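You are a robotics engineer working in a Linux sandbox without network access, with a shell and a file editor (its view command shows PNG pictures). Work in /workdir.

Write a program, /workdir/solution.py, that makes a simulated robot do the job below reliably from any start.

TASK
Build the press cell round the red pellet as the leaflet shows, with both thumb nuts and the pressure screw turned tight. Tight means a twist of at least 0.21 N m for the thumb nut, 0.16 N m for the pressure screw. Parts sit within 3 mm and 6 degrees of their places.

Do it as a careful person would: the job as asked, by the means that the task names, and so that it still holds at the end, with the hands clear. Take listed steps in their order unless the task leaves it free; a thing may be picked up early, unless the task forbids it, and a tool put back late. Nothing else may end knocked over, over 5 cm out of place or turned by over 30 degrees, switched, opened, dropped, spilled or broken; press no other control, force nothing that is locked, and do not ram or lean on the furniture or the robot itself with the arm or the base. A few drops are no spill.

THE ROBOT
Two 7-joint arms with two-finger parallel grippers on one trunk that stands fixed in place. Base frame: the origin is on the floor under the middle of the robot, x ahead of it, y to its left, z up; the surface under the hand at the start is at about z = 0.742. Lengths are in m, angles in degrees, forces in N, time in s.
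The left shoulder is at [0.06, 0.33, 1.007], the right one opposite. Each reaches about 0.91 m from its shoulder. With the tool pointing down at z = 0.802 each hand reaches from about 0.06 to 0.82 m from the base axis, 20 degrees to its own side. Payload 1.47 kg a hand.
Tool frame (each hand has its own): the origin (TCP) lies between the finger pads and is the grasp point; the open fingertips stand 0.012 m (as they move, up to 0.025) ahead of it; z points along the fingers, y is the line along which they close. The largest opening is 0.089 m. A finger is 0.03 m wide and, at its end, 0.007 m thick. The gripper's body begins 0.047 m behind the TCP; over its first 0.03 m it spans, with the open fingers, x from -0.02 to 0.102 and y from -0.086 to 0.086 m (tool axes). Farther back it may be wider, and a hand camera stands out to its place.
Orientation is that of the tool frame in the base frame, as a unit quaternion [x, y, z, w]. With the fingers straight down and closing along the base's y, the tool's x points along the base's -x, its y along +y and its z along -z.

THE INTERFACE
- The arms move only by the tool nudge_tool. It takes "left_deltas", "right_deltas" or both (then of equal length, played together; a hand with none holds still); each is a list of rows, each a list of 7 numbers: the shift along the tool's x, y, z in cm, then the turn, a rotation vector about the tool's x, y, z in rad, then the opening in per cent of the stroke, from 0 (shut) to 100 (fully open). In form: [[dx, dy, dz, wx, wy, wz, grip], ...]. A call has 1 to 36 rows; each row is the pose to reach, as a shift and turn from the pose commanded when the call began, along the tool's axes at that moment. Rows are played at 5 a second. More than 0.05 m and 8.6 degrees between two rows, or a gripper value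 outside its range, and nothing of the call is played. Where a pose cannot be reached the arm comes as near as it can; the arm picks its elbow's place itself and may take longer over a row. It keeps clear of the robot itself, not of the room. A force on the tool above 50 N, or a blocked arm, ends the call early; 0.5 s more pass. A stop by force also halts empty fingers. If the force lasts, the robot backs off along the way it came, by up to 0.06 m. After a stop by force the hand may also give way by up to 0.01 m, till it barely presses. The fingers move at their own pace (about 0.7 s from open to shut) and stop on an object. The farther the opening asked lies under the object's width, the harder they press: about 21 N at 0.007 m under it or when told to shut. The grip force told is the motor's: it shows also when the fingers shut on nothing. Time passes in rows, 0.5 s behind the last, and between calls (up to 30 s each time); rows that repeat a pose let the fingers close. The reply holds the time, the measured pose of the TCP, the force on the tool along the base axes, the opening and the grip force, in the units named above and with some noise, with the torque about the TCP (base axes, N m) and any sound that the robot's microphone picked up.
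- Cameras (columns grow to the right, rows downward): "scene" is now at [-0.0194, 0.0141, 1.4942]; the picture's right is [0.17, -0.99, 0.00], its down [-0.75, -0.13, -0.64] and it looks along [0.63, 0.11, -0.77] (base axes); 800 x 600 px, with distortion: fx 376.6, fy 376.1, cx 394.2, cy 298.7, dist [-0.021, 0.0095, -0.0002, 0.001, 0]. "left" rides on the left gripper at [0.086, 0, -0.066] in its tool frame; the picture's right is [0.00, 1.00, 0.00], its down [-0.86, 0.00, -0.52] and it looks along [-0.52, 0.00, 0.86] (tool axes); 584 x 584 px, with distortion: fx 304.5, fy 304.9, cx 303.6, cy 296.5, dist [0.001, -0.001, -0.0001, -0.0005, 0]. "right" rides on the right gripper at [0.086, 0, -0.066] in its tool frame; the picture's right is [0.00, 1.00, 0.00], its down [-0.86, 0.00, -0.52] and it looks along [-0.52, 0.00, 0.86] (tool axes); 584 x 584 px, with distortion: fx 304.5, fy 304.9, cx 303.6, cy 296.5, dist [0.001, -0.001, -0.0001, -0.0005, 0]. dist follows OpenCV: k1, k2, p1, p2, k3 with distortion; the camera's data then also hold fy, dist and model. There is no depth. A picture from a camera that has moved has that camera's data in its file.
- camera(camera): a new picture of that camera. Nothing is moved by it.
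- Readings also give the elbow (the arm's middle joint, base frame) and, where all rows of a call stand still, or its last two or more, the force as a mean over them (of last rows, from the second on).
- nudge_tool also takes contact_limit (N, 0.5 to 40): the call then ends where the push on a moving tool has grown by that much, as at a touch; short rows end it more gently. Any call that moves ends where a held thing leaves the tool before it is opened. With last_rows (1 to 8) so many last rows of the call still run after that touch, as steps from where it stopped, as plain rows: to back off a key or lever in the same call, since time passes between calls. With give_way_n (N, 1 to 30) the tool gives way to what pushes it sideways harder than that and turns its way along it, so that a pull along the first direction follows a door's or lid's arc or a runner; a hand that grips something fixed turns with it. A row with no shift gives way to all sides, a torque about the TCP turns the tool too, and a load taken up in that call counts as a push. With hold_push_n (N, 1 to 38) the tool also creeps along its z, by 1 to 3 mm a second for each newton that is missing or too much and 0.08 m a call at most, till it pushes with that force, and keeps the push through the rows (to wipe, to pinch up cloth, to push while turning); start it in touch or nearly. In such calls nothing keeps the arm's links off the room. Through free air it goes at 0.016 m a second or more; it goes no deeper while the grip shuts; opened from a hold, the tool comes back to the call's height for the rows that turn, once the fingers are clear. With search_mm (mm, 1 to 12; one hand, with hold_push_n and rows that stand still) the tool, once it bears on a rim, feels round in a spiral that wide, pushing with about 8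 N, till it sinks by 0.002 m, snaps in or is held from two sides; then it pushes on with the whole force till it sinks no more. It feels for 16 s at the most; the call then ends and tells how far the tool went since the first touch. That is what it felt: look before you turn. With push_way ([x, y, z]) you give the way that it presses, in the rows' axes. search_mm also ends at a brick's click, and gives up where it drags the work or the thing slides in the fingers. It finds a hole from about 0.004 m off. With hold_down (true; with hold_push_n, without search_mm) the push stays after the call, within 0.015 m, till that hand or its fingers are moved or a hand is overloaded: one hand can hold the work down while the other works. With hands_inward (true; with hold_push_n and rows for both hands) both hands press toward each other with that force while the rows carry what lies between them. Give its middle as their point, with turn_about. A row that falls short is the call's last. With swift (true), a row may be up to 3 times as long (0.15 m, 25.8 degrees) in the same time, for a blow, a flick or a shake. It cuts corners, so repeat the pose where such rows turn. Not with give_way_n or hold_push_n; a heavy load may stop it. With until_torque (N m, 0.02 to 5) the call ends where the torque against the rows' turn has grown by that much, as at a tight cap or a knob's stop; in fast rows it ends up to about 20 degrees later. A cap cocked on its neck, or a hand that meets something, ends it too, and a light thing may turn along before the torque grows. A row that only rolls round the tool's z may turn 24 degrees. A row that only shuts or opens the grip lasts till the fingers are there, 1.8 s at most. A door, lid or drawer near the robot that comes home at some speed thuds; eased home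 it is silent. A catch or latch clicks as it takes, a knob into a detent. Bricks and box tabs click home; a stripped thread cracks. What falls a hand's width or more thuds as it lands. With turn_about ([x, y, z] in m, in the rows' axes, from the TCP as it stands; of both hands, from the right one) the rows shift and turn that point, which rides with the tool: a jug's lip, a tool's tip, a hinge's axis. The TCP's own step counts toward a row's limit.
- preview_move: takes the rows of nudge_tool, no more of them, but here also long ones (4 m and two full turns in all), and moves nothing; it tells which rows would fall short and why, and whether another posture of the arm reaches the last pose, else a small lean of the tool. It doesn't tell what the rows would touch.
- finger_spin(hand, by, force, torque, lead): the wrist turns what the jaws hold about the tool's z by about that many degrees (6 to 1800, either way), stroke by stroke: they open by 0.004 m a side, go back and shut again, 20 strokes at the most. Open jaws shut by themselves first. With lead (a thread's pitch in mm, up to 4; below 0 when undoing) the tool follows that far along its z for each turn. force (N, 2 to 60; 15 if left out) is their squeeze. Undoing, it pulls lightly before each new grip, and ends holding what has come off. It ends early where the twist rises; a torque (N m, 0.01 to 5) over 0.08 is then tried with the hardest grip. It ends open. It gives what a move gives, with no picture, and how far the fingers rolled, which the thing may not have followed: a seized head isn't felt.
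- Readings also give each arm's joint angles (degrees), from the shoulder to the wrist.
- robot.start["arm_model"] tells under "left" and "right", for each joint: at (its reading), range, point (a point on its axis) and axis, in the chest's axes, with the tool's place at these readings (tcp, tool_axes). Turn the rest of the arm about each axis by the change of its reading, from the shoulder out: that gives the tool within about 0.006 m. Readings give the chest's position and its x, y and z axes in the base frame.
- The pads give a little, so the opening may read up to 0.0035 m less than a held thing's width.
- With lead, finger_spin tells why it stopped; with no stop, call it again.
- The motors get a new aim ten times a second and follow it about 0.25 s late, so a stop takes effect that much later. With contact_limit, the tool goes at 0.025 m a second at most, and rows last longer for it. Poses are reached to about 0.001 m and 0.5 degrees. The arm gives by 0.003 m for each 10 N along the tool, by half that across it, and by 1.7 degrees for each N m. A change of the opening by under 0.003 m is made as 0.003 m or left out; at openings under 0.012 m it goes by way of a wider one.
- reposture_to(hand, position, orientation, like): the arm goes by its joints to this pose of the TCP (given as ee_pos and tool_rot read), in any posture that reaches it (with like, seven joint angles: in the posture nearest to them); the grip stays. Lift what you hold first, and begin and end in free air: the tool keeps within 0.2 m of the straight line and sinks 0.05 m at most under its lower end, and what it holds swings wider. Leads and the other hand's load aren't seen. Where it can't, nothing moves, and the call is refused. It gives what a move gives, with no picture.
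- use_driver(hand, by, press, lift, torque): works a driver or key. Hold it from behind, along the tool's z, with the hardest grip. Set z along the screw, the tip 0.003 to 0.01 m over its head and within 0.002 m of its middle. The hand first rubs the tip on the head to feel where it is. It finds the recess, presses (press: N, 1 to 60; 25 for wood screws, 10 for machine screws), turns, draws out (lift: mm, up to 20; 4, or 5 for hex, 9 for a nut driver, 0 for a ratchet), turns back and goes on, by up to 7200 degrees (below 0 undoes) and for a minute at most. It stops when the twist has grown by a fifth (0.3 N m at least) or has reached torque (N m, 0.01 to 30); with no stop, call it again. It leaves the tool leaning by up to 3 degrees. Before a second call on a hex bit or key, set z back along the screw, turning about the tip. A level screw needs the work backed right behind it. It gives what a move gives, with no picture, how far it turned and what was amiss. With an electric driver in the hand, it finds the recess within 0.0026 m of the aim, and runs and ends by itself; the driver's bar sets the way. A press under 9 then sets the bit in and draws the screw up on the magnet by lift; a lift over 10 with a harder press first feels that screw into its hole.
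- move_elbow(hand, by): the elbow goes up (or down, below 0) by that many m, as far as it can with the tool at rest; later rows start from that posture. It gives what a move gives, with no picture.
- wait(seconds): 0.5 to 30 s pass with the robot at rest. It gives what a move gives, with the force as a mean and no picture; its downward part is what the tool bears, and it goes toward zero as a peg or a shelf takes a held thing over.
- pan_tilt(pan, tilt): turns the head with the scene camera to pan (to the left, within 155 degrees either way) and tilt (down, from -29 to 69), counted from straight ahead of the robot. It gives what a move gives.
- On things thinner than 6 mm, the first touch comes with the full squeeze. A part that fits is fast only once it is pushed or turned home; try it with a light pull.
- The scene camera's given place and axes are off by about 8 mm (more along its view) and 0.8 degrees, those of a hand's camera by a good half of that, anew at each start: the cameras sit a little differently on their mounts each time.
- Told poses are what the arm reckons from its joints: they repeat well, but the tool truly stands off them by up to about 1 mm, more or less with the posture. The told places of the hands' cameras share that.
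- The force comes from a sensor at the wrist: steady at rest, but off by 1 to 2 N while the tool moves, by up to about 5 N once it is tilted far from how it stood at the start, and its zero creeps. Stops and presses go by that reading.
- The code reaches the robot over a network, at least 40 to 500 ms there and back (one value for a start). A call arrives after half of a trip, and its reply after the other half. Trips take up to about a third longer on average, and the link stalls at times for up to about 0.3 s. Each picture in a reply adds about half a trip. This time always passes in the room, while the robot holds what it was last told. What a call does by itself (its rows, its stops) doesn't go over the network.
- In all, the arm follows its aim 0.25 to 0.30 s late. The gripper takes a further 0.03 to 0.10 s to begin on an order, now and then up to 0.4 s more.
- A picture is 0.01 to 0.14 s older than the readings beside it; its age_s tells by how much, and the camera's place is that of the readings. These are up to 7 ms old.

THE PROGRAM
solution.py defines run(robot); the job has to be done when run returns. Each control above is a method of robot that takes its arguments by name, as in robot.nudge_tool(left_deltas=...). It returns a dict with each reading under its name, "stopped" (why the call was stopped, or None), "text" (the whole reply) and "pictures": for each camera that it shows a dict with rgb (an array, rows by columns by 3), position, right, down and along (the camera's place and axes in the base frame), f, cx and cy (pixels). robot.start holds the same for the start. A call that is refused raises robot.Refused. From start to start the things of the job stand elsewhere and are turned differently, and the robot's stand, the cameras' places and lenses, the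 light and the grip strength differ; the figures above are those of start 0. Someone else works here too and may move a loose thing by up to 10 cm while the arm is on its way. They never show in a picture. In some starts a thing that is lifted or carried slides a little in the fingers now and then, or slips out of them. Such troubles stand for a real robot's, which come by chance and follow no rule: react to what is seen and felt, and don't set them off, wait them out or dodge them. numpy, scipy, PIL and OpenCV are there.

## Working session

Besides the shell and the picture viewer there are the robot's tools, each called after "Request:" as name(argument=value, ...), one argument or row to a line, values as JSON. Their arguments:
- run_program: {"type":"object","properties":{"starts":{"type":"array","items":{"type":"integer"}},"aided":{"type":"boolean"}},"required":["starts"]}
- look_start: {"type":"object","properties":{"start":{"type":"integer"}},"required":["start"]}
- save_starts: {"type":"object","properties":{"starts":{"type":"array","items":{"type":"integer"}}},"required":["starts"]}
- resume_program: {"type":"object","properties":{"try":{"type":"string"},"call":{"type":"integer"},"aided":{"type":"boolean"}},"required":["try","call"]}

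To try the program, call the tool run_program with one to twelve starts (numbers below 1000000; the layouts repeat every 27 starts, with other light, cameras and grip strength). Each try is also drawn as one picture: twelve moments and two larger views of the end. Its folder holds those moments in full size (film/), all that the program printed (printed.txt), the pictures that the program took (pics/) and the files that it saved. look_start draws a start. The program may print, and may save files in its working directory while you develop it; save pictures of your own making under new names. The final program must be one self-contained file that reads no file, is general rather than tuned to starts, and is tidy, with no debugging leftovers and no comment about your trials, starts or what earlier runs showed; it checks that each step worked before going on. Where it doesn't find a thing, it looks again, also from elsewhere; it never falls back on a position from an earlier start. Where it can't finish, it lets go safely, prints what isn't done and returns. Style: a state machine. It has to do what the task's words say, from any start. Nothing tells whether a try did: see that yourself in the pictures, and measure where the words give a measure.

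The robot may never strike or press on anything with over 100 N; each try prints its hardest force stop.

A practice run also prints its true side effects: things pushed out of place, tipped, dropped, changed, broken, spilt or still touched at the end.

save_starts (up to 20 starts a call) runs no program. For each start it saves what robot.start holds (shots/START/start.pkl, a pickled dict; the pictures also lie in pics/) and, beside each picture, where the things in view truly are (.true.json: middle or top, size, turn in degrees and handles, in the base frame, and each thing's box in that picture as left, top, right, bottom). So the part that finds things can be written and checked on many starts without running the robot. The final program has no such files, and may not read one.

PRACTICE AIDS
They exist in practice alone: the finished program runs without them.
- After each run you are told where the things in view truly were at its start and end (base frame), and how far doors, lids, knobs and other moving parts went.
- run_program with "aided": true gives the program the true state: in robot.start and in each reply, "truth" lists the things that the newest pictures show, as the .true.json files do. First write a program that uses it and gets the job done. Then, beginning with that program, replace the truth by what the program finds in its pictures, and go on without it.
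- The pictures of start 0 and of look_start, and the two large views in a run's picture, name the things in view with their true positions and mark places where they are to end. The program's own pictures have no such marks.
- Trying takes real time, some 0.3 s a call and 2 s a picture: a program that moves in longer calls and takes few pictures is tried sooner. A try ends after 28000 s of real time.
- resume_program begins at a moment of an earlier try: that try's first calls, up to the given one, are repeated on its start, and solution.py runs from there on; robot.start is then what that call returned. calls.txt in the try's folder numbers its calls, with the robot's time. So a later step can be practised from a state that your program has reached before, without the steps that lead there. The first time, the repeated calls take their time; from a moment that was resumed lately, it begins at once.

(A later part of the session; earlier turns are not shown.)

View /tmp/a.png

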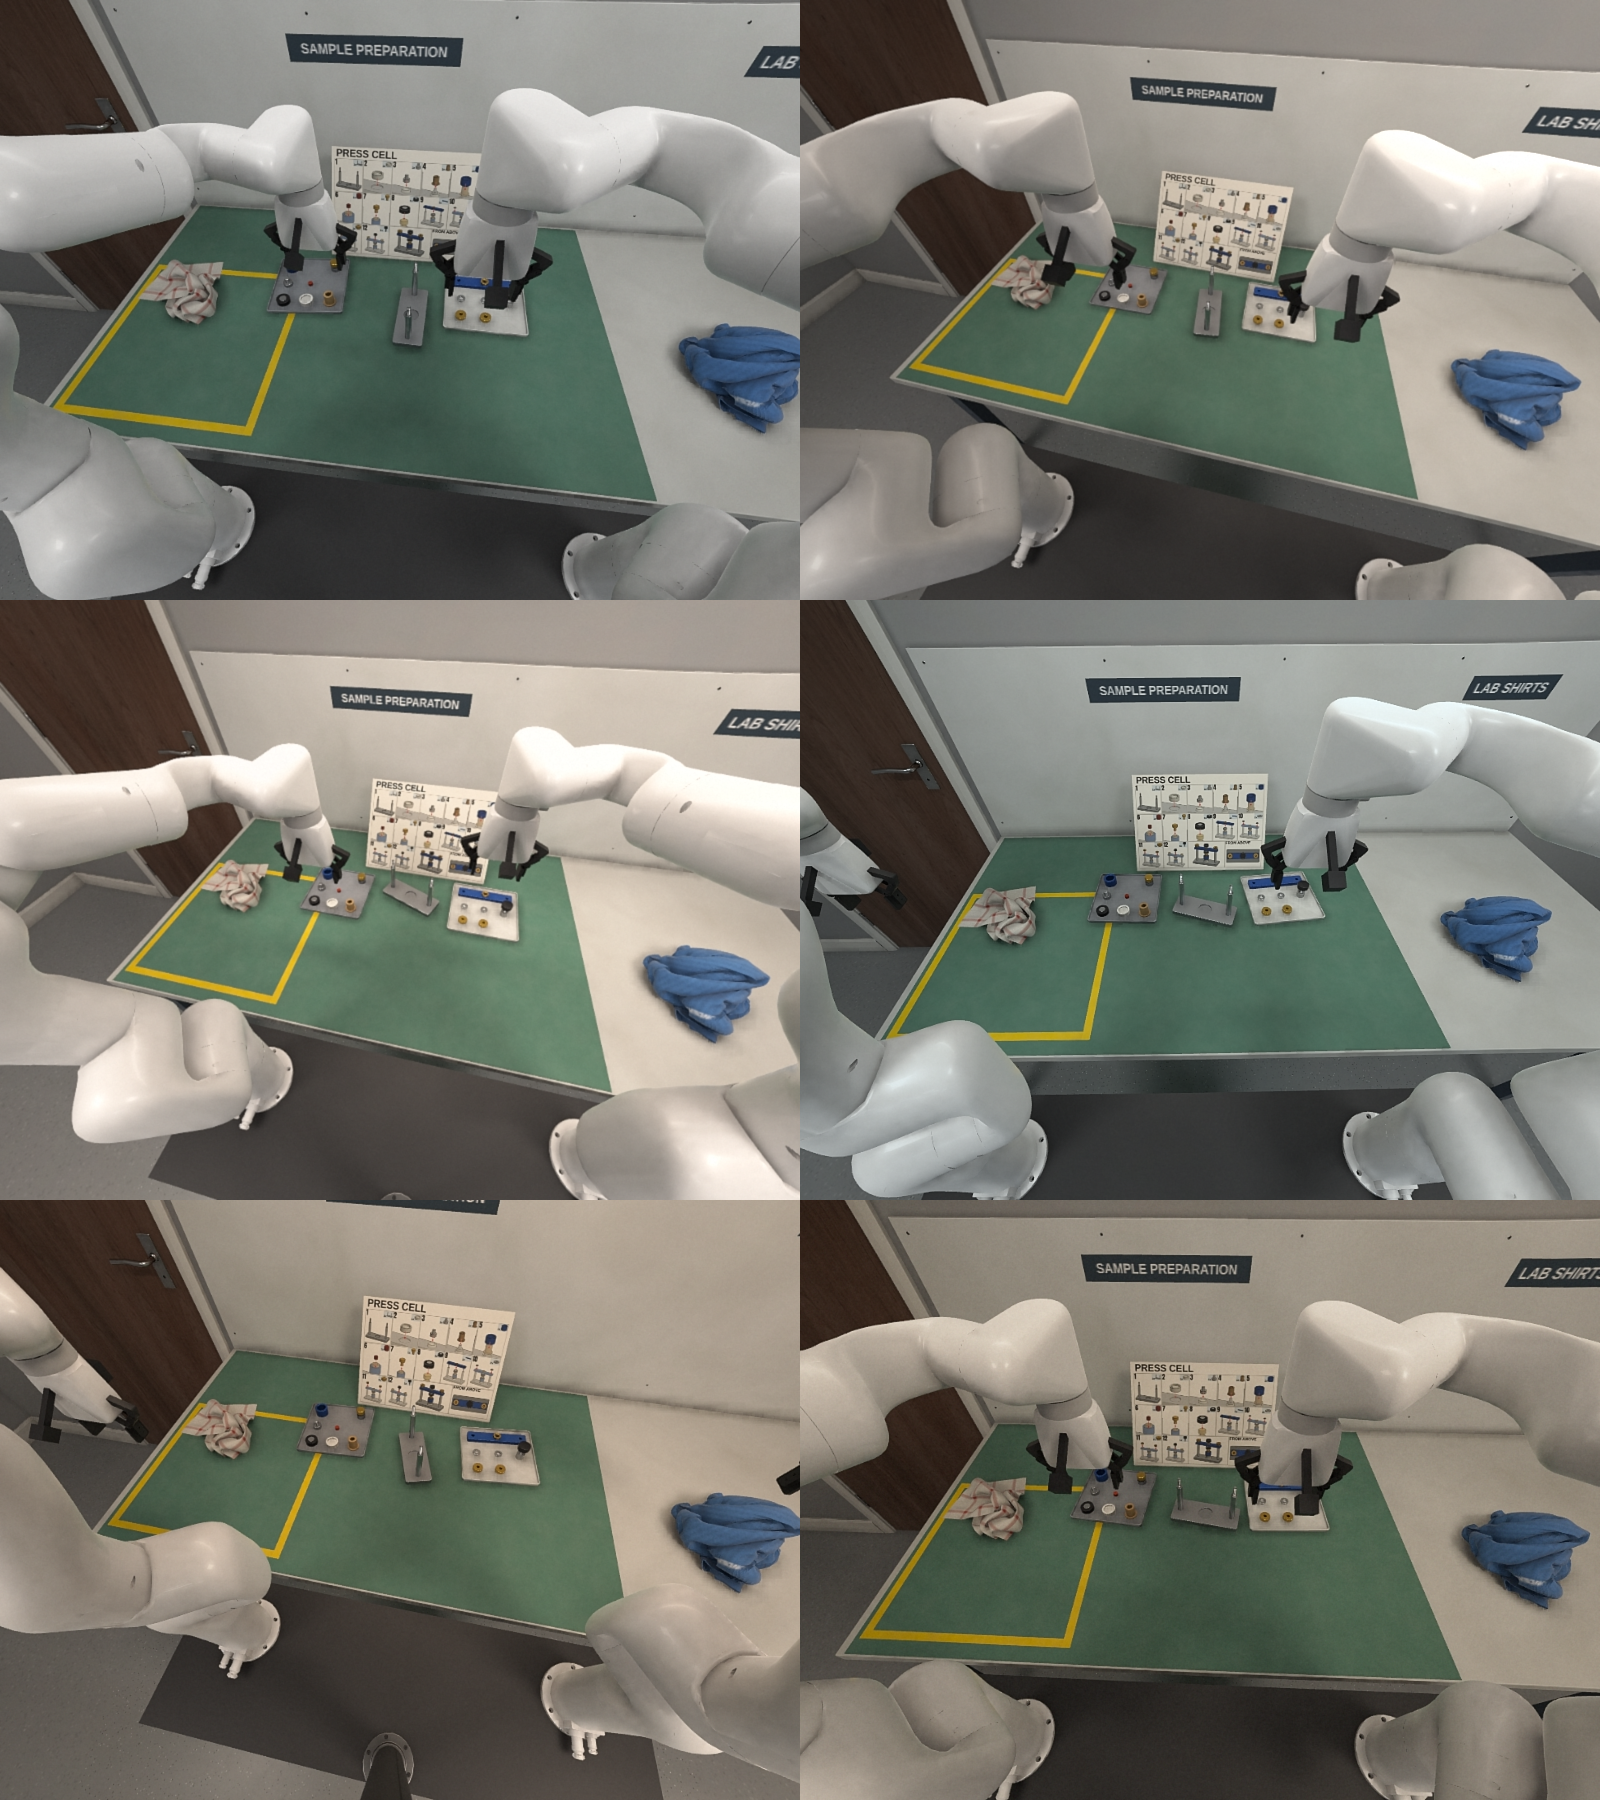

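View /tmp/b.png

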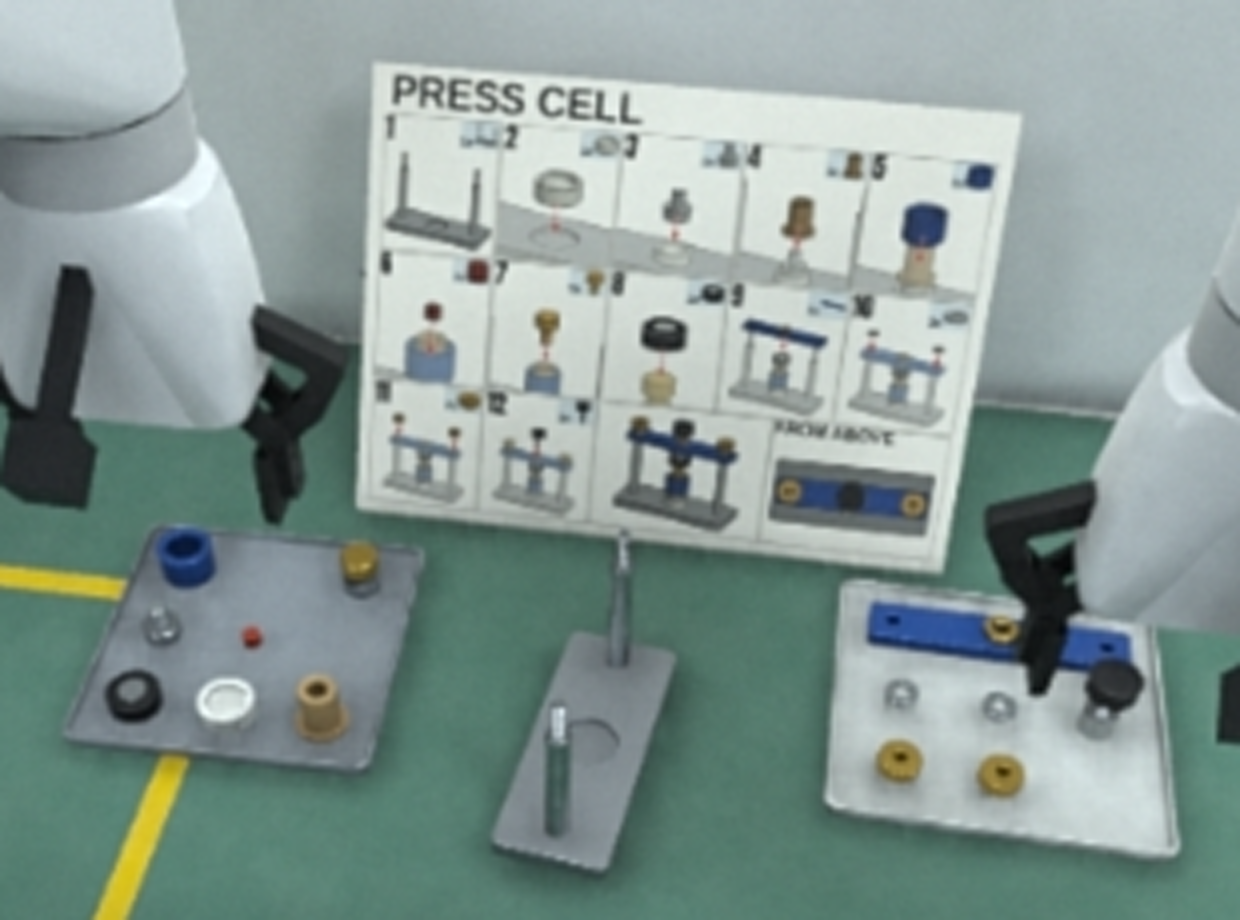

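```bash
mkdir -p /workdir/dev; cd /workdir; cat > dev/base.py <<'E'
import numpy as np, cv2, pickle, json, time
from scipy.spatial.transform import Rotation as Rot

DOWN = np.array([[-1.,0,0],[0,1,0],[0,0,-1]])
def Rz(d): return Rot.from_euler('z',d,degrees=True).as_matrix()
def Ry(d): return Rot.from_euler('y',d,degrees=True).as_matrix()
def Rx(d): return Rot.from_euler('x',d,degrees=True).as_matrix()

class Arm:
    def __init__(s, robot, side):
        s.robot=robot; s.side=side; s.r=robot.start
        s.p=np.array(s.r[side+'_ee_pos'],float); s.R=Rot.from_quat(s.r[side+'_tool_rot']).as_matrix(); s.g=100
    def meas(s):
        return np.array(s.r[s.side+'_ee_pos'],float), Rot.from_quat(s.r[s.side+'_tool_rot']).as_matrix()
    def rows(s, poses):
        out=[]
        for p,R,g in poses:
            out.append([*(100*s.R.T@(p-s.p)), *Rot.from_matrix(s.R.T@R).as_rotvec(), g])
        return [[float(v) for v in r] for r in out]
    def go(s,p=None,R=None,g=None,step=0.035,ang=7.5,hold=1,**kw):
        p=s.p if p is None else np.array(p,float); R=s.R if R is None else R; g=s.g if g is None else g
        rv=Rot.from_matrix(s.R.T@R).as_rotvec()
        n=max(1,int(np.ceil(max(np.linalg.norm(p-s.p)/step,np.degrees(np.linalg.norm(rv))/ang))))
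        poses=[(s.p+(p-s.p)*i/n, s.R@Rot.from_rotvec(rv*i/n).as_matrix(), g) for i in range(1,n+1)]+[(p,R,g)]*hold
        while poses:
            part,poses=poses[:36],poses[36:]
            s.r=s.robot.nudge_tool(**{s.side+'_deltas':s.rows(part)},**kw)
            s.p,s.R,s.g=part[-1]
            if s.r['stopped']:
                print('stopped',s.r['stopped']); s.p,s.R=s.meas(); break
        mp,mR=s.meas()
        print(s.side,'t',s.r['t'],'cmd',np.round(s.p,4),'err mm',np.round(1000*(mp-s.p),1),'deg',np.round(np.degrees(Rot.from_matrix(mR@s.R.T).as_rotvec()),2),'F',s.r[s.side+'_contact_force'],'w',s.r[s.side+'_grip_width'],s.r[s.side+'_joint angles'],list(s.r.get('pictures',{})))
        return s.r
    def cam_to(s, c, R):
        return s.go(np.array(c)-R@np.array([0.086,0,-0.066]),R)
    def pic(s,name=None):
        r=s.robot.camera(camera=s.side); p=r['pictures'][s.side]
        if name: pickle.dump((p,{k:v for k,v in r.items() if k!='pictures'}),open(name+'.pkl','wb'))
        return p
E
python3 - <<'E'
import pickle,numpy as np,cv2
d=pickle.load(open('/workdir/shots/0/start.pkl','rb'));c=d['pictures']['scene']
def ray(c,u,v):
    K=np.array([[c['f'],0,c['cx']],[0,c['fy'],c['cy']],[0,0,1]])
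    x,y=cv2.undistortPoints(np.array([[[u,v]]],float),K,c['dist'])[0,0]
    return c['right']*x+c['down']*y+c['along']
P=[]
for u,v in [(349.5,247.5),(496,263)]:
    r=ray(c,u,v);p=c['position']+r*(0.742-c['position'][2])/r[2];print(p);P.append(p)
for (u,v),p in zip([(353.5,135.5),(515,148.5)],P):
    r=ray(c,u,v);print(c['position']+r*(p[1]-c['position'][1])/r[1])
E
```

```text
[0.77764113 0.28419146 0.742     ]
[ 0.78440727 -0.14185218  0.742     ]
[0.91987309 0.28419146 1.01270569]
[ 0.96494766 -0.14185218  0.99105765]
```

```bash
cd /workdir; cat dev/base.py > solution.py; cat >> solution.py <<'E'

def run(robot):
    L=Arm(robot,'left'); R=Arm(robot,'right')
    R.go([0.40,-0.40,1.05])
    T=Ry(-29)@DOWN
    up=np.array([0.5,0,0.866]); n=np.array([-0.866,0,0.5]); o=np.array([0.78,0.07,0.742])
    for i,(y,h) in enumerate([(0.12,0.25),(0,0.25),(-0.12,0.25),(-0.12,0.14),(0,0.14),(0.12,0.14)]):
        L.cam_to(o+[0,y,0]+up*h+n*0.17,T); L.pic(f'leaf{i}')
    L.go([0.5,0.3,1.05],DOWN)
    for i,(x,y) in enumerate([(0.57,0.317),(0.632,0.317),(0.69,0.317)]):
        L.go([x,y,0.83]); L.pic(f'tray{i}')
    L.go([0.6,0.317,0.95])
    T=Ry(31)@DOWN
    L.cam_to([0.632,0.317,0.94],T); L.pic('traytop')
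    L.cam_to([0.60,0.317,0.90],T); L.pic('traytop2')
    L.go([0.55,0.317,0.97],DOWN)
    L.go([0.574,0.082,0.97],Rz(82)@DOWN); L.pic('frame0')
    L.go([0.574,0.082,0.85]); L.pic('frame1')
    L.go([0.574,0.082,0.79]); L.pic('frame2')
    L.go([0.574,0.082,0.97])
    L.go([0.5,0.35,1.0],DOWN)
    R.go([0.55,-0.174,0.95])
    for i,(x,y) in enumerate([(0.59,-0.14),(0.65,-0.14),(0.65,-0.236),(0.70,-0.174)]):
        R.go([x,y,0.83]); R.pic(f'ctray{i}')
    R.go([0.6,-0.174,0.95])
    R.cam_to([0.65,-0.174,0.94],T); R.pic('ctraytop')
    R.go([0.5,-0.174,1.0],DOWN)
E
```

```text
(no output)
```

Request:
run_program(
  starts=[0],
)

```text
start 0: the program ran to its end; ended at 65 s after 47 calls; force stops 0; side effects: none; picture: runs/004_start0/film.png
truly, at the start (base frame, m): press cell frame middle [0.574, 0.082, 0.809], turned 172.0 degrees; white insulator middle [0.57, 0.316, 0.753], turned -88.0 degrees; steel anvil middle [0.63, 0.379, 0.759], turned -88.0 degrees; beige sleeve middle [0.572, 0.254, 0.763], turned -88.0 degrees; blue jacket middle [0.692, 0.381, 0.758], turned -88.0 degrees; red pellet middle [0.632, 0.317, 0.751], turned -88.0 degrees; brass plunger middle [0.696, 0.257, 0.761], turned -88.0 degrees; black insulator middle [0.568, 0.378, 0.753], turned -88.0 degrees; blue bridge middle [0.71, -0.175, 0.755], turned -91.0 degrees; thick washer middle [0.649, -0.112, 0.755], turned -91.0 degrees; thick washer middle [0.648, -0.174, 0.755], turned -91.0 degrees; thumb nut middle [0.591, -0.111, 0.753], turned 89.0 degrees; thumb nut middle [0.59, -0.173, 0.753], turned 89.0 degrees; pressure screw middle [0.647, -0.236, 0.771], turned 89.0 degrees; white clamp tray middle [0.65, -0.174, 0.753], turned -91.0 degrees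; grey piston tray middle [0.632, 0.317, 0.75], turned -88.0 degrees
truly, at the end (base frame, m): press cell frame middle [0.574, 0.082, 0.809], turned 172.0 degrees; white insulator middle [0.57, 0.316, 0.753], turned -88.0 degrees; steel anvil middle [0.63, 0.379, 0.759], turned -88.0 degrees; beige sleeve middle [0.572, 0.254, 0.763], turned -88.0 degrees; blue jacket middle [0.692, 0.381, 0.758], turned -88.0 degrees; red pellet middle [0.632, 0.317, 0.751], turned -88.0 degrees; brass plunger middle [0.696, 0.257, 0.761], turned -88.0 degrees; black insulator middle [0.568, 0.378, 0.753], turned -88.0 degrees; blue bridge middle [0.71, -0.175, 0.755], turned -91.0 degrees; thick washer middle [0.649, -0.112, 0.755], turned -91.0 degrees; thick washer middle [0.648, -0.174, 0.755], turned -91.0 degrees; thumb nut middle [0.591, -0.111, 0.753], turned 89.0 degrees; thumb nut middle [0.59, -0.173, 0.753], turned 89.0 degrees; pressure screw middle [0.647, -0.236, 0.771], turned 89.0 degrees; towel middle [0.575, 0.632, 0.759], its own corners [[0.536, 0.56, 0.743], [0.499, 0.655, 0.743], [0.546, 0.778, 0.743], [0.709, 0.601, 0.743]], 34% lying open; white clamp tray middle [0.65, -0.174, 0.753], turned -91.0 degrees
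397 0.317  0.7991] err mm [-43.2 223.7  36. ] deg [-0.03 -9.32 -0.11] F [0.0, 0.4, 0.0] w 0.0887 [-54.1, 86.9, 100.1, 63.7, -87.5, 121.8, -168.8] []
left t 33.7 cmd [0.55  0.317 0.97 ] err mm [-70.8 223.5  18.8] deg [ 0.11 -9.52 -0.11] F [0.1, -0.1, -0.3] w 0.0887 [-92.1, 94.5, 125.9, 116.2, -81.8, 115.5, -155.9] []
left t 37.0 cmd [0.574 0.082 0.97 ] err mm [-70.5 223.4  22.8] deg [ 0.   -9.27 -0.14] F [0.1, 0.1, -0.1] w 0.0887 [-73.0, 79.5, 120.1, 121.8, -72.0, 103.5, -44.2] []
left t 39.2 cmd [0.574 0.082 0.85 ] err mm [-51.2 223.5  24.2] deg [-0.16 -9.26 -0.14] F [0.2, -0.1, 0.0] w 0.0887 [-74.8, 87.3, 105.2, 128.5, -85.8, 94.7, -44.0] []
left t 41.0 cmd [0.574 0.082 0.79 ] err mm [-41.2 223.8  25.4] deg [-0.16 -9.26 -0.14] F [-0.2, -0.1, -0.2] w 0.0887 [-74.7, 90.4, 97.1, 128.8, -93.3, 90.2, -44.2] []
left t 43.6 cmd [0.574 0.082 0.97 ] err mm [-70.3 223.8  22.9] deg [-0.08 -9.35 -0.14] F [0.1, -0.2, -0.1] w 0.0887 [-72.9, 79.7, 120.1, 121.7, -72.1, 103.6, -44.4] []
left t 46.8 cmd [0.5  0.35 1.  ] err mm [-74.2 224.1   9.9] deg [-0.34 -9.29 -0.11] F [-0.1, -0.4, 0.1] w 0.0887 [-97.6, 97.7, 132.4, 117.7, -79.1, 122.1, -159.7] []
right t 49.6 cmd [ 0.55  -0.174  0.95 ] err mm [-0.1  0.2 -0.1] deg [-0.    0.11 -0.  ] F [-0.3, 0.1, 0.2] w 0.0887 [134.6, -24.7, -107.7, 107.3, -25.6, 67.0, -144.2] []
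right t 51.3 cmd [ 0.59 -0.14  0.83] err mm [-0.1 -0.4 -0.6] deg [0. 0. 0.] F [-0.2, 0.3, -0.2] w 0.0887 [153.3, -42.0, -123.8, 102.3, -40.7, 58.6, -134.6] []
right t 53.1 cmd [ 0.65 -0.14  0.83] err mm [ 0.  -0.2 -0.4] deg [-0.    0.11 -0.  ] F [-0.1, -0.3, 0.1] w 0.0887 [161.0, -50.3, -128.1, 85.5, -41.9, 65.0, -139.1] []
right t 55.1 cmd [ 0.65  -0.236  0.83 ] err mm [-0.1 -0.2 -0.4] deg [ 0.11  0.   -0.11] F [0.1, 0.0, 0.6] w 0.0887 [149.2, -46.2, -127.8, 92.6, -40.3, 61.7, -147.2] []
right t 57.2 cmd [ 0.7   -0.174  0.83 ] err mm [-0.2 -0.2 -0.1] deg [0. 0. 0.] F [-0.3, -0.3, 0.1] w 0.0887 [163.9, -56.8, -130.2, 71.4, -42.7, 70.3, -146.0] []
right t 59.6 cmd [ 0.6   -0.174  0.95 ] err mm [-0.5  0.2  0.1] deg [ 0.   -0.11 -0.  ] F [0.1, 0.0, -0.2] w 0.0887 [146.8, -32.2, -117.6, 94.9, -29.9, 71.4, -144.6] []
right t 61.7 cmd [ 0.6897 -0.174   0.8391] err mm [-30.9  -0.1  36.2] deg [  0.03 -10.49   0.11] F [-0.3, 0.3, 0.3] w 0.0887 [175.0, -77.4, -94.7, 32.6, -68.8, 116.0, -149.1] []
right t 64.8 cmd [ 0.5   -0.174  1.   ] err mm [-56.7  -1.   -0.2] deg [  0.11 -10.44  -0.23] F [0.2, -0.1, -0.1] w 0.0887 [117.5, -70.1, -58.8, 127.4, -65.0, 97.2, -107.7] []
```

```bash
cd /workdir; ls runs/004_start0 runs/004_start0/pics; cut -c1-220 runs/004_start0/printed.txt; head -30 runs/004_start0/calls.txt; python3 -c "
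import pickle
p,r=pickle.load(open('runs/004_start0/leaf0.pkl','rb'));print(r)"
```

```text
runs/004_start0:
calls.txt
ctray0.pkl
ctray1.pkl
ctray2.pkl
ctray3.pkl
ctraytop.pkl
film
film.png
frame0.pkl
frame1.pkl
frame2.pkl
leaf0.pkl
leaf1.pkl
leaf2.pkl
leaf3.pkl
leaf4.pkl
leaf5.pkl
pics
printed.txt
solution.py
tray0.pkl
tray1.pkl
tray2.pkl
traytop.pkl
traytop2.pkl

runs/004_start0/pics:
000_left.json
000_left.png
000_right.json
000_right.png
000_scene.json
000_scene.png
004_left.json
004_left.png
006_left.json
006_left.png
008_left.json
008_left.png
011_left.json
011_left.png
013_left.json
013_left.png
015_left.json
015_left.png
020_left.json
020_left.png
022_left.json
022_left.png
024_left.json
024_left.png
028_left.json
028_left.png
030_left.json
030_left.png
034_left.json
034_left.png
037_left.json
037_left.png
039_left.json
039_left.png
045_right.json
045_right.png
048_right.json
048_right.png
050_right.json
050_right.png
052_right.json
052_right.png
056_right.json
056_right.png
right t 2.3 cmd [ 0.4  -0.4   1.05] err mm [-0.3 -0.3 -0.3] deg [0.11 0.   0.  ] F [0.0, 0.1, -0.3] w 0.0887 [61.1, -49.1, -49.1, 125.4, -34.8, 91.3, -156.9] []
left t 5.6 cmd [0.865  0.19   1.0275] err mm [-21.3   2.8   0.7] deg [0.11 1.34 0.03] F [0.2, -0.1, -0.3] w 0.0887 [15.2, 61.9, -18.7, 22.9, 12.5, 68.8, -171.4] []
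left t 7.0 cmd [0.865  0.07   1.0275] err mm [-22.2 113.6   0.5] deg [0.11 1.12 0.03] F [0.0, 0.0, -0.5] w 0.0887 [15.6, 63.2, -18.9, 20.6, 12.4, 69.7, -170.4] []
left t 8.4 cmd [ 0.865  -0.05    1.0275] err mm [-23.6 223.6  -0.3] deg [0.   0.98 0.  ] F [0.5, -0.4, -0.3] w 0.0887 [16.8, 61.7, -17.9, 23.7, 10.9, 68.1, -169.6] []
left t 10.7 cmd [ 0.81   -0.05    0.9322] err mm [-25.1 223.6   1.3] deg [0.   1.12 0.  ] F [0.0, -0.4, -0.3] w 0.0887 [25.3, 39.0, -16.2, 79.4, 5.3, 35.7, -168.4] []
left t 13.1 cmd [0.81   0.07   0.9322] err mm [-25.5 224.5   0.9] deg [-0.03  1.12  0.11] F [-0.1, -0.2, 0.0] w 0.0887 [-2.9, 34.4, 7.5, 85.8, -10.0, 32.6, -170.5] []
left t 15.5 cmd [0.81   0.19   0.9322] err mm [-25.  223.6   1.4] deg [0.   1.12 0.  ] F [0.2, 0.0, -0.1] w 0.0887 [-30.6, 39.2, 30.9, 83.4, -24.7, 35.5, -173.5] []
left t 19.0 cmd [0.5  0.3  1.05] err mm [-22.6 223.9   6.6] deg [ 0.11  0.92 -0.23] F [0.5, 0.2, 0.1] w 0.0887 [-106.1, 39.4, 106.5, 103.1, -37.5, 90.9, -175.4] []
left t 21.4 cmd [0.57  0.317 0.83 ] err mm [-26.8 223.6   5.2] deg [ 0.11  1.03 -0.11] F [0.0, 0.2, 0.3] w 0.0887 [-85.7, 58.0, 79.5, 108.0, -61.1, 72.9, -165.6] []
left t 23.3 cmd [0.632 0.317 0.83 ] err mm [-26.7 223.9   3.9] deg [ 0.11  0.92 -0.23] F [0.1, 0.4, 0.1] w 0.0887 [-72.3, 60.9, 74.0, 93.1, -60.6, 75.5, -167.6] []
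left t 25.0 cmd [0.69  0.317 0.83 ] err mm [-26.6 223.5   2.8] deg [ 0.11  1.03 -0.23] F [0.2, 0.2, 0.2] w 0.0887 [-59.3, 66.0, 70.6, 75.6, -61.4, 79.9, -170.9] []
left t 27.4 cmd [0.6   0.317 0.95 ] err mm [-24.6 223.6   4.7] deg [ 0.11  0.92 -0.23] F [0.4, 0.0, -0.1] w 0.0887 [-79.6, 51.6, 85.3, 92.4, -51.6, 85.7, -170.8] []
left t 29.3 cmd [0.6717 0.317  0.8391] err mm [-50.4 224.   40.5] deg [-0.03 -9.21 -0.11] F [-0.1, 0.2, 0.4] w 0.0887 [-43.6, 81.8, 101.0, 46.8, -89.8, 125.3, -175.6] []
left t 31.1 cmd [0.6397 0.317  0.7991] err mm [-43.2 223.7  36. ] deg [-0.03 -9.32 -0.11] F [0.0, 0.4, 0.0] w 0.0887 [-54.1, 86.9, 100.1, 63.7, -87.5, 121.8, -168.8] []
left t 33.7 cmd [0.55  0.317 0.97 ] err mm [-70.8 223.5  18.8] deg [ 0.11 -9.52 -0.11] F [0.1, -0.1, -0.3] w 0.0887 [-92.1, 94.5, 125.9, 116.2, -81.8, 115.5, -155.9] []
left t 37.0 cmd [0.574 0.082 0.97 ] err mm [-70.5 223.4  22.8] deg [ 0.   -9.27 -0.14] F [0.1, 0.1, -0.1] w 0.0887 [-73.0, 79.5, 120.1, 121.8, -72.0, 103.5, -44.2] []
left t 39.2 cmd [0.574 0.082 0.85 ] err mm [-51.2 223.5  24.2] deg [-0.16 -9.26 -0.14] F [0.2, -0.1, 0.0] w 0.0887 [-74.8, 87.3, 105.2, 128.5, -85.8, 94.7, -44.0] []
left t 41.0 cmd [0.574 0.082 0.79 ] err mm [-41.2 223.8  25.4] deg [-0.16 -9.26 -0.14] F [-0.2, -0.1, -0.2] w 0.0887 [-74.7, 90.4, 97.1, 128.8, -93.3, 90.2, -44.2] []
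left t 43.6 cmd [0.574 0.082 0.97 ] err mm [-70.3 223.8  22.9] deg [-0.08 -9.35 -0.14] F [0.1, -0.2, -0.1] w 0.0887 [-72.9, 79.7, 120.1, 121.7, -72.1, 103.6, -44.4] []
left t 46.8 cmd [0.5  0.35 1.  ] err mm [-74.2 224.1   9.9] deg [-0.34 -9.29 -0.11] F [-0.1, -0.4, 0.1] w 0.0887 [-97.6, 97.7, 132.4, 117.7, -79.1, 122.1, -159.7] []
right t 49.6 cmd [ 0.55  -0.174  0.95 ] err mm [-0.1  0.2 -0.1] deg [-0.    0.11 -0.  ] F [-0.3, 0.1, 0.2] w 0.0887 [134.6, -24.7, -107.7, 107.3, -25.6, 67.0, -144.2] []
right t 51.3 cmd [ 0.59 -0.14  0.83] err mm [-0.1 -0.4 -0.6] deg [0. 0. 0.] F [-0.2, 0.3, -0.2] w 0.0887 [153.3, -42.0, -123.8, 102.3, -40.7, 58.6, -134.6] []
right t 53.1 cmd [ 0.65 -0.14  0.83] err mm [ 0.  -0.2 -0.4] deg [-0.    0.11 -0.  ] F [-0.1, -0.3, 0.1] w 0.0887 [161.0, -50.3, -128.1, 85.5, -41.9, 65.0, -139.1] []
right t 55.1 cmd [ 0.65  -0.236  0.83 ] err mm [-0.1 -0.2 -0.4] deg [ 0.11  0.   -0.11] F [0.1, 0.0, 0.6] w 0.0887 [149.2, -46.2, -127.8, 92.6, -40.3, 61.7, -147.2] []
right t 57.2 cmd [ 0.7   -0.174  0.83 ] err mm [-0.2 -0.2 -0.1] deg [0. 0. 0.] F [-0.3, -0.3, 0.1] w 0.0887 [163.9, -56.8, -130.2, 71.4, -42.7, 70.3, -146.0] []
right t 59.6 cmd [ 0.6   -0.174  0.95 ] err mm [-0.5  0.2  0.1] deg [ 0.   -0.11 -0.  ] F [0.1, 0.0, -0.2] w 0.0887 [146.8, -32.2, -117.6, 94.9, -29.9, 71.4, -144.6] []
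right t 61.7 cmd [ 0.6897 -0.174   0.8391] err mm [-30.9  -0.1  36.2] deg [  0.03 -10.49   0.11] F [-0.3, 0.3, 0.3] w 0.0887 [175.0, -77.4, -94.7, 32.6, -68.8, 116.0, -149.1] []
right t 64.8 cmd [ 0.5   -0.174  1.   ] err mm [-56.7  -1.   -0.2] deg [  0.11 -10.44  -0.23] F [0.2, -0.1, -0.1] w 0.0887 [117.5, -70.1, -58.8, 127.4, -65.0, 97.2, -107.7] []
1 2.3 s nudge_tool
2 5.6 s nudge_tool
3 5.9 s camera
4 7.0 s nudge_tool
5 7.3 s camera
6 8.4 s nudge_tool
7 8.7 s camera
8 10.7 s nudge_tool
9 11.0 s camera
10 13.1 s nudge_tool
11 13.5 s camera
12 15.5 s nudge_tool
13 15.8 s camera
14 19.0 s nudge_tool
15 21.4 s nudge_tool
16 21.6 s camera
17 23.3 s nudge_tool
18 23.6 s camera
19 25.0 s nudge_tool
20 25.3 s camera
21 27.4 s nudge_tool
22 29.3 s nudge_tool
23 29.6 s camera
24 31.1 s nudge_tool
25 31.4 s camera
26 33.7 s nudge_tool
27 37.0 s nudge_tool
28 37.3 s camera
29 39.2 s nudge_tool
30 39.5 s camera
{'stopped': None, 'text': 'taken', 'taken': ''}
```

View /workdir/runs/004_start0/film.png

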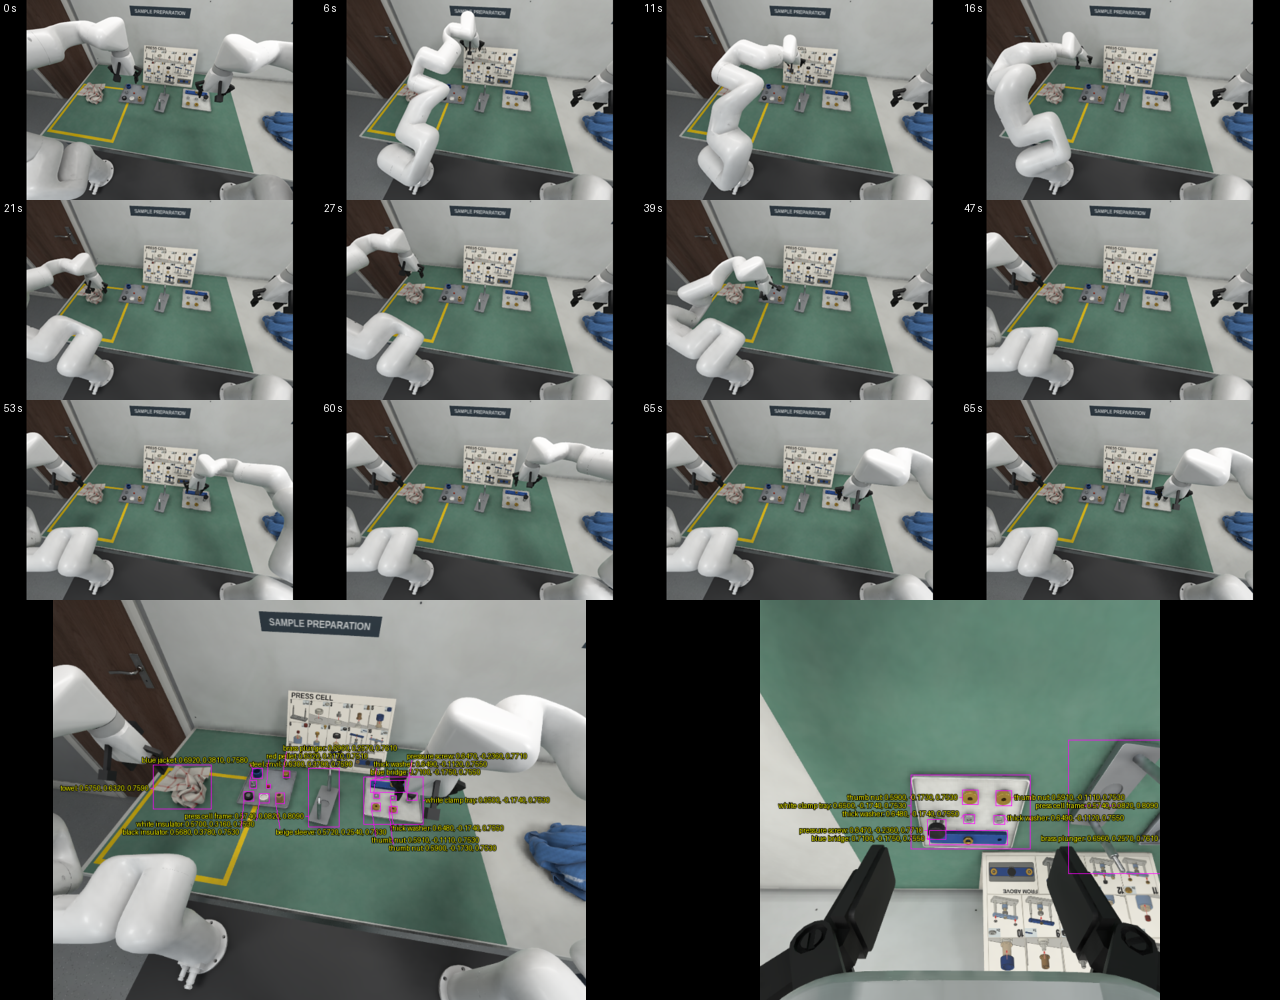

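```bash
cd /workdir; cat > dev/mont.py <<'E'
import sys,cv2,numpy as np,pickle
def load(f):
    if f.endswith('.pkl'):
        p=pickle.load(open(f,'rb')); p=p[0] if isinstance(p,tuple) else p
        return np.ascontiguousarray(p['rgb'][:,:,::-1])
    return cv2.imread(f)
def mont(ims,cols,out):
    h=max(i.shape[0] for i in ims); w=max(i.shape[1] for i in ims)
    rows=-(-len(ims)//cols); M=np.zeros((rows*h,cols*w,3),np.uint8)
    for k,i in enumerate(ims): M[k//cols*h:k//cols*h+i.shape[0],k%cols*w:k%cols*w+i.shape[1]]=i
    cv2.imwrite(out,M)
if __name__=='__main__':
    out,cols,sc,rot=sys.argv[1],int(sys.argv[2]),float(sys.argv[3]),int(sys.argv[4])
    ims=[load(f) for f in sys.argv[5:]]
    ims=[cv2.resize(np.ascontiguousarray(np.rot90(i,rot)),None,fx=sc,fy=sc,interpolation=cv2.INTER_CUBIC if sc>1 else cv2.INTER_AREA) for i in ims]
    mont(ims,cols,out)
E
python3 dev/mont.py /tmp/a.png 2 1.4 2 runs/004_start0/leaf{0,3}.pkl;python3 dev/mont.py /tmp/b.png 2 1.4 2 runs/004_start0/ctray{0,1,2,3}.pkl
```

```text
(no output)
```

View /tmp/a.png

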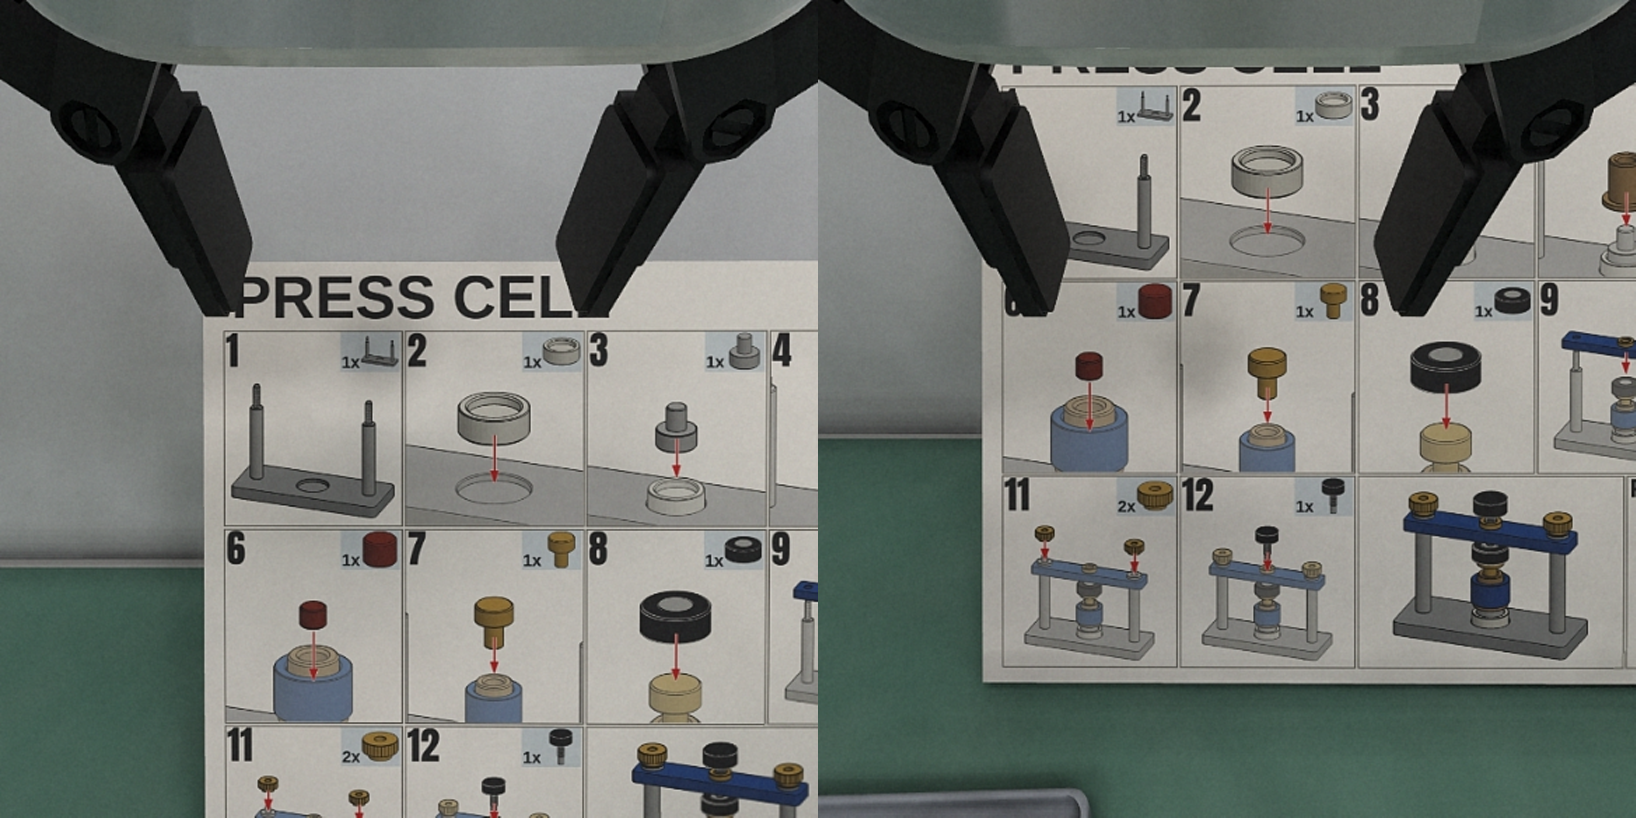

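View /tmp/b.png

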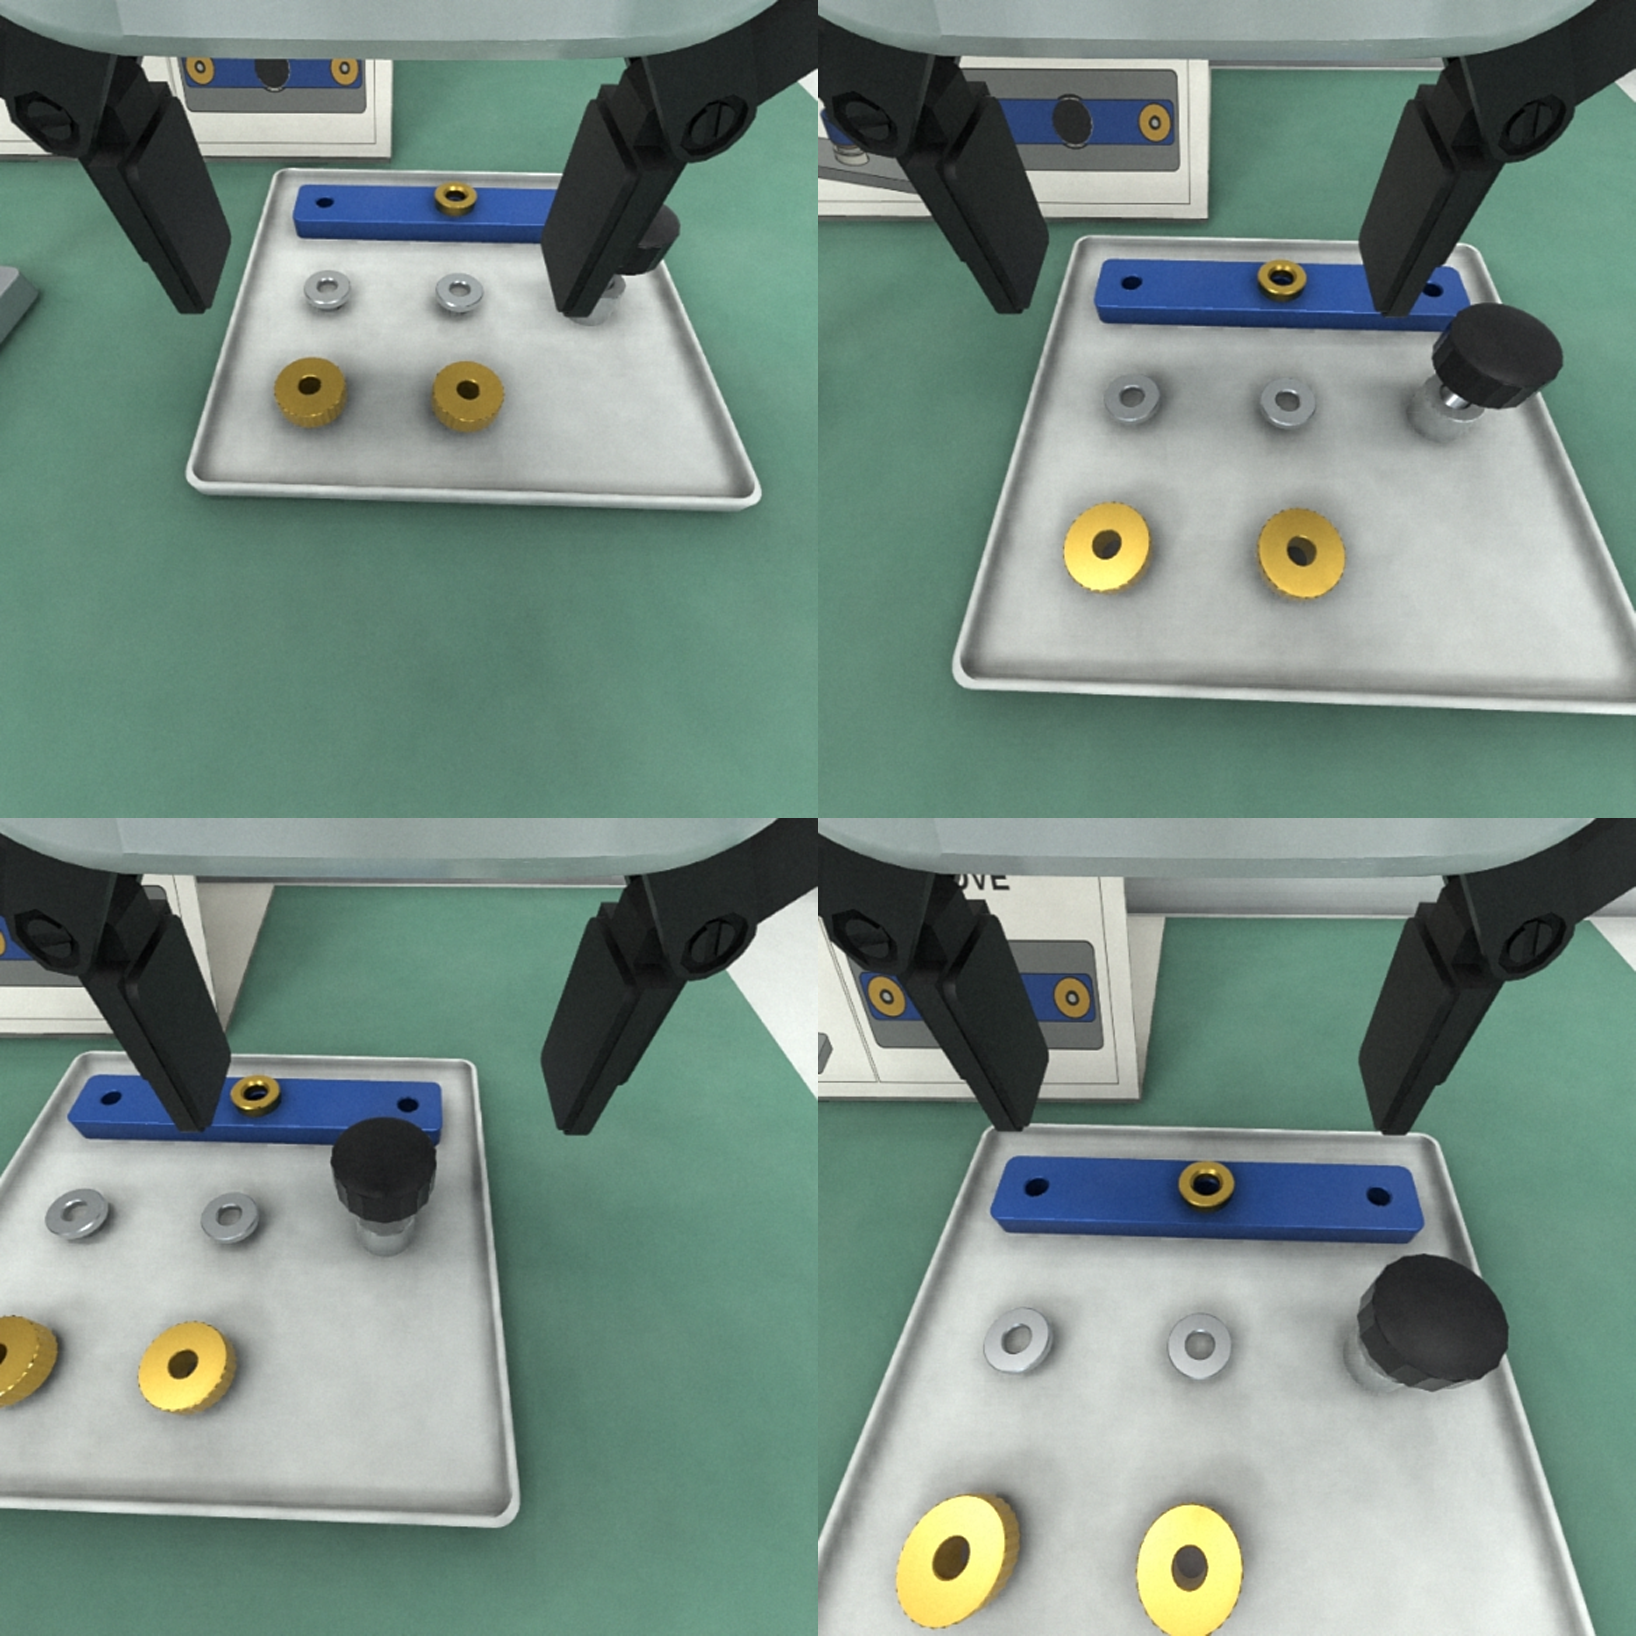

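```bash
cd /workdir; python3 - <<'E'
s=open('dev/base.py').read()
s=s.replace("""        return s.r
    def cam_to""","""        if np.linalg.norm(mp-s.p)>0.004:
            print(s.r['text']); s.p,s.R=mp,mR
        return s.r
    def cam_to""")
open('dev/base.py','w').write(s)
E
cat dev/base.py > solution.py; cat >> solution.py <<'E'

def run(robot):
    L=Arm(robot,'left'); R=Arm(robot,'right')
    L.go([0.45,0.40,1.05]); print(L.r['text'], list(L.r))
    T=Ry(-29)@DOWN
    up=np.array([0.5,0,0.866]); n=np.array([-0.866,0,0.5]); o=np.array([0.78,0.07,0.742])
    for i,(y,h) in enumerate([(-0.13,0.23),(-0.13,0.15),(-0.05,0.15)]):
        R.cam_to(o+[0,y,0]+up*h+n*0.2,T); R.pic(f'leaf{i}')
    R.go([0.45,-0.3,1.05],DOWN)
    L.go([0.5,0.3,0.95],DOWN)
    for i,(x,y) in enumerate([(0.57,0.317),(0.632,0.317),(0.69,0.317),(0.72,0.36),(0.70,0.257)]):
        L.go([x,y,0.82]); L.pic(f'tray{i}')
    L.go([0.55,0.317,0.97],DOWN)
    L.go([0.574,0.082,0.97],Rz(-8)@DOWN); L.pic('frame00')
    L.go([0.574,0.082,0.97],Rz(-98)@DOWN); L.pic('frame0')
    L.go(g=45)
    L.go([0.574,0.082,0.92]); L.pic('frame1')
    L.go([0.574,0.082,0.97]);
    L.go([0.574,0.082,0.97],Rz(-8)@DOWN)
    L.go([0.5,0.35,1.0],DOWN)
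    r=robot.preview_move(left_deltas=[[0,0,0,0,0,1.5,100],[-50,0,0,0,0,1.5,100]]); print(r)
E
```

```text
(no output)
```

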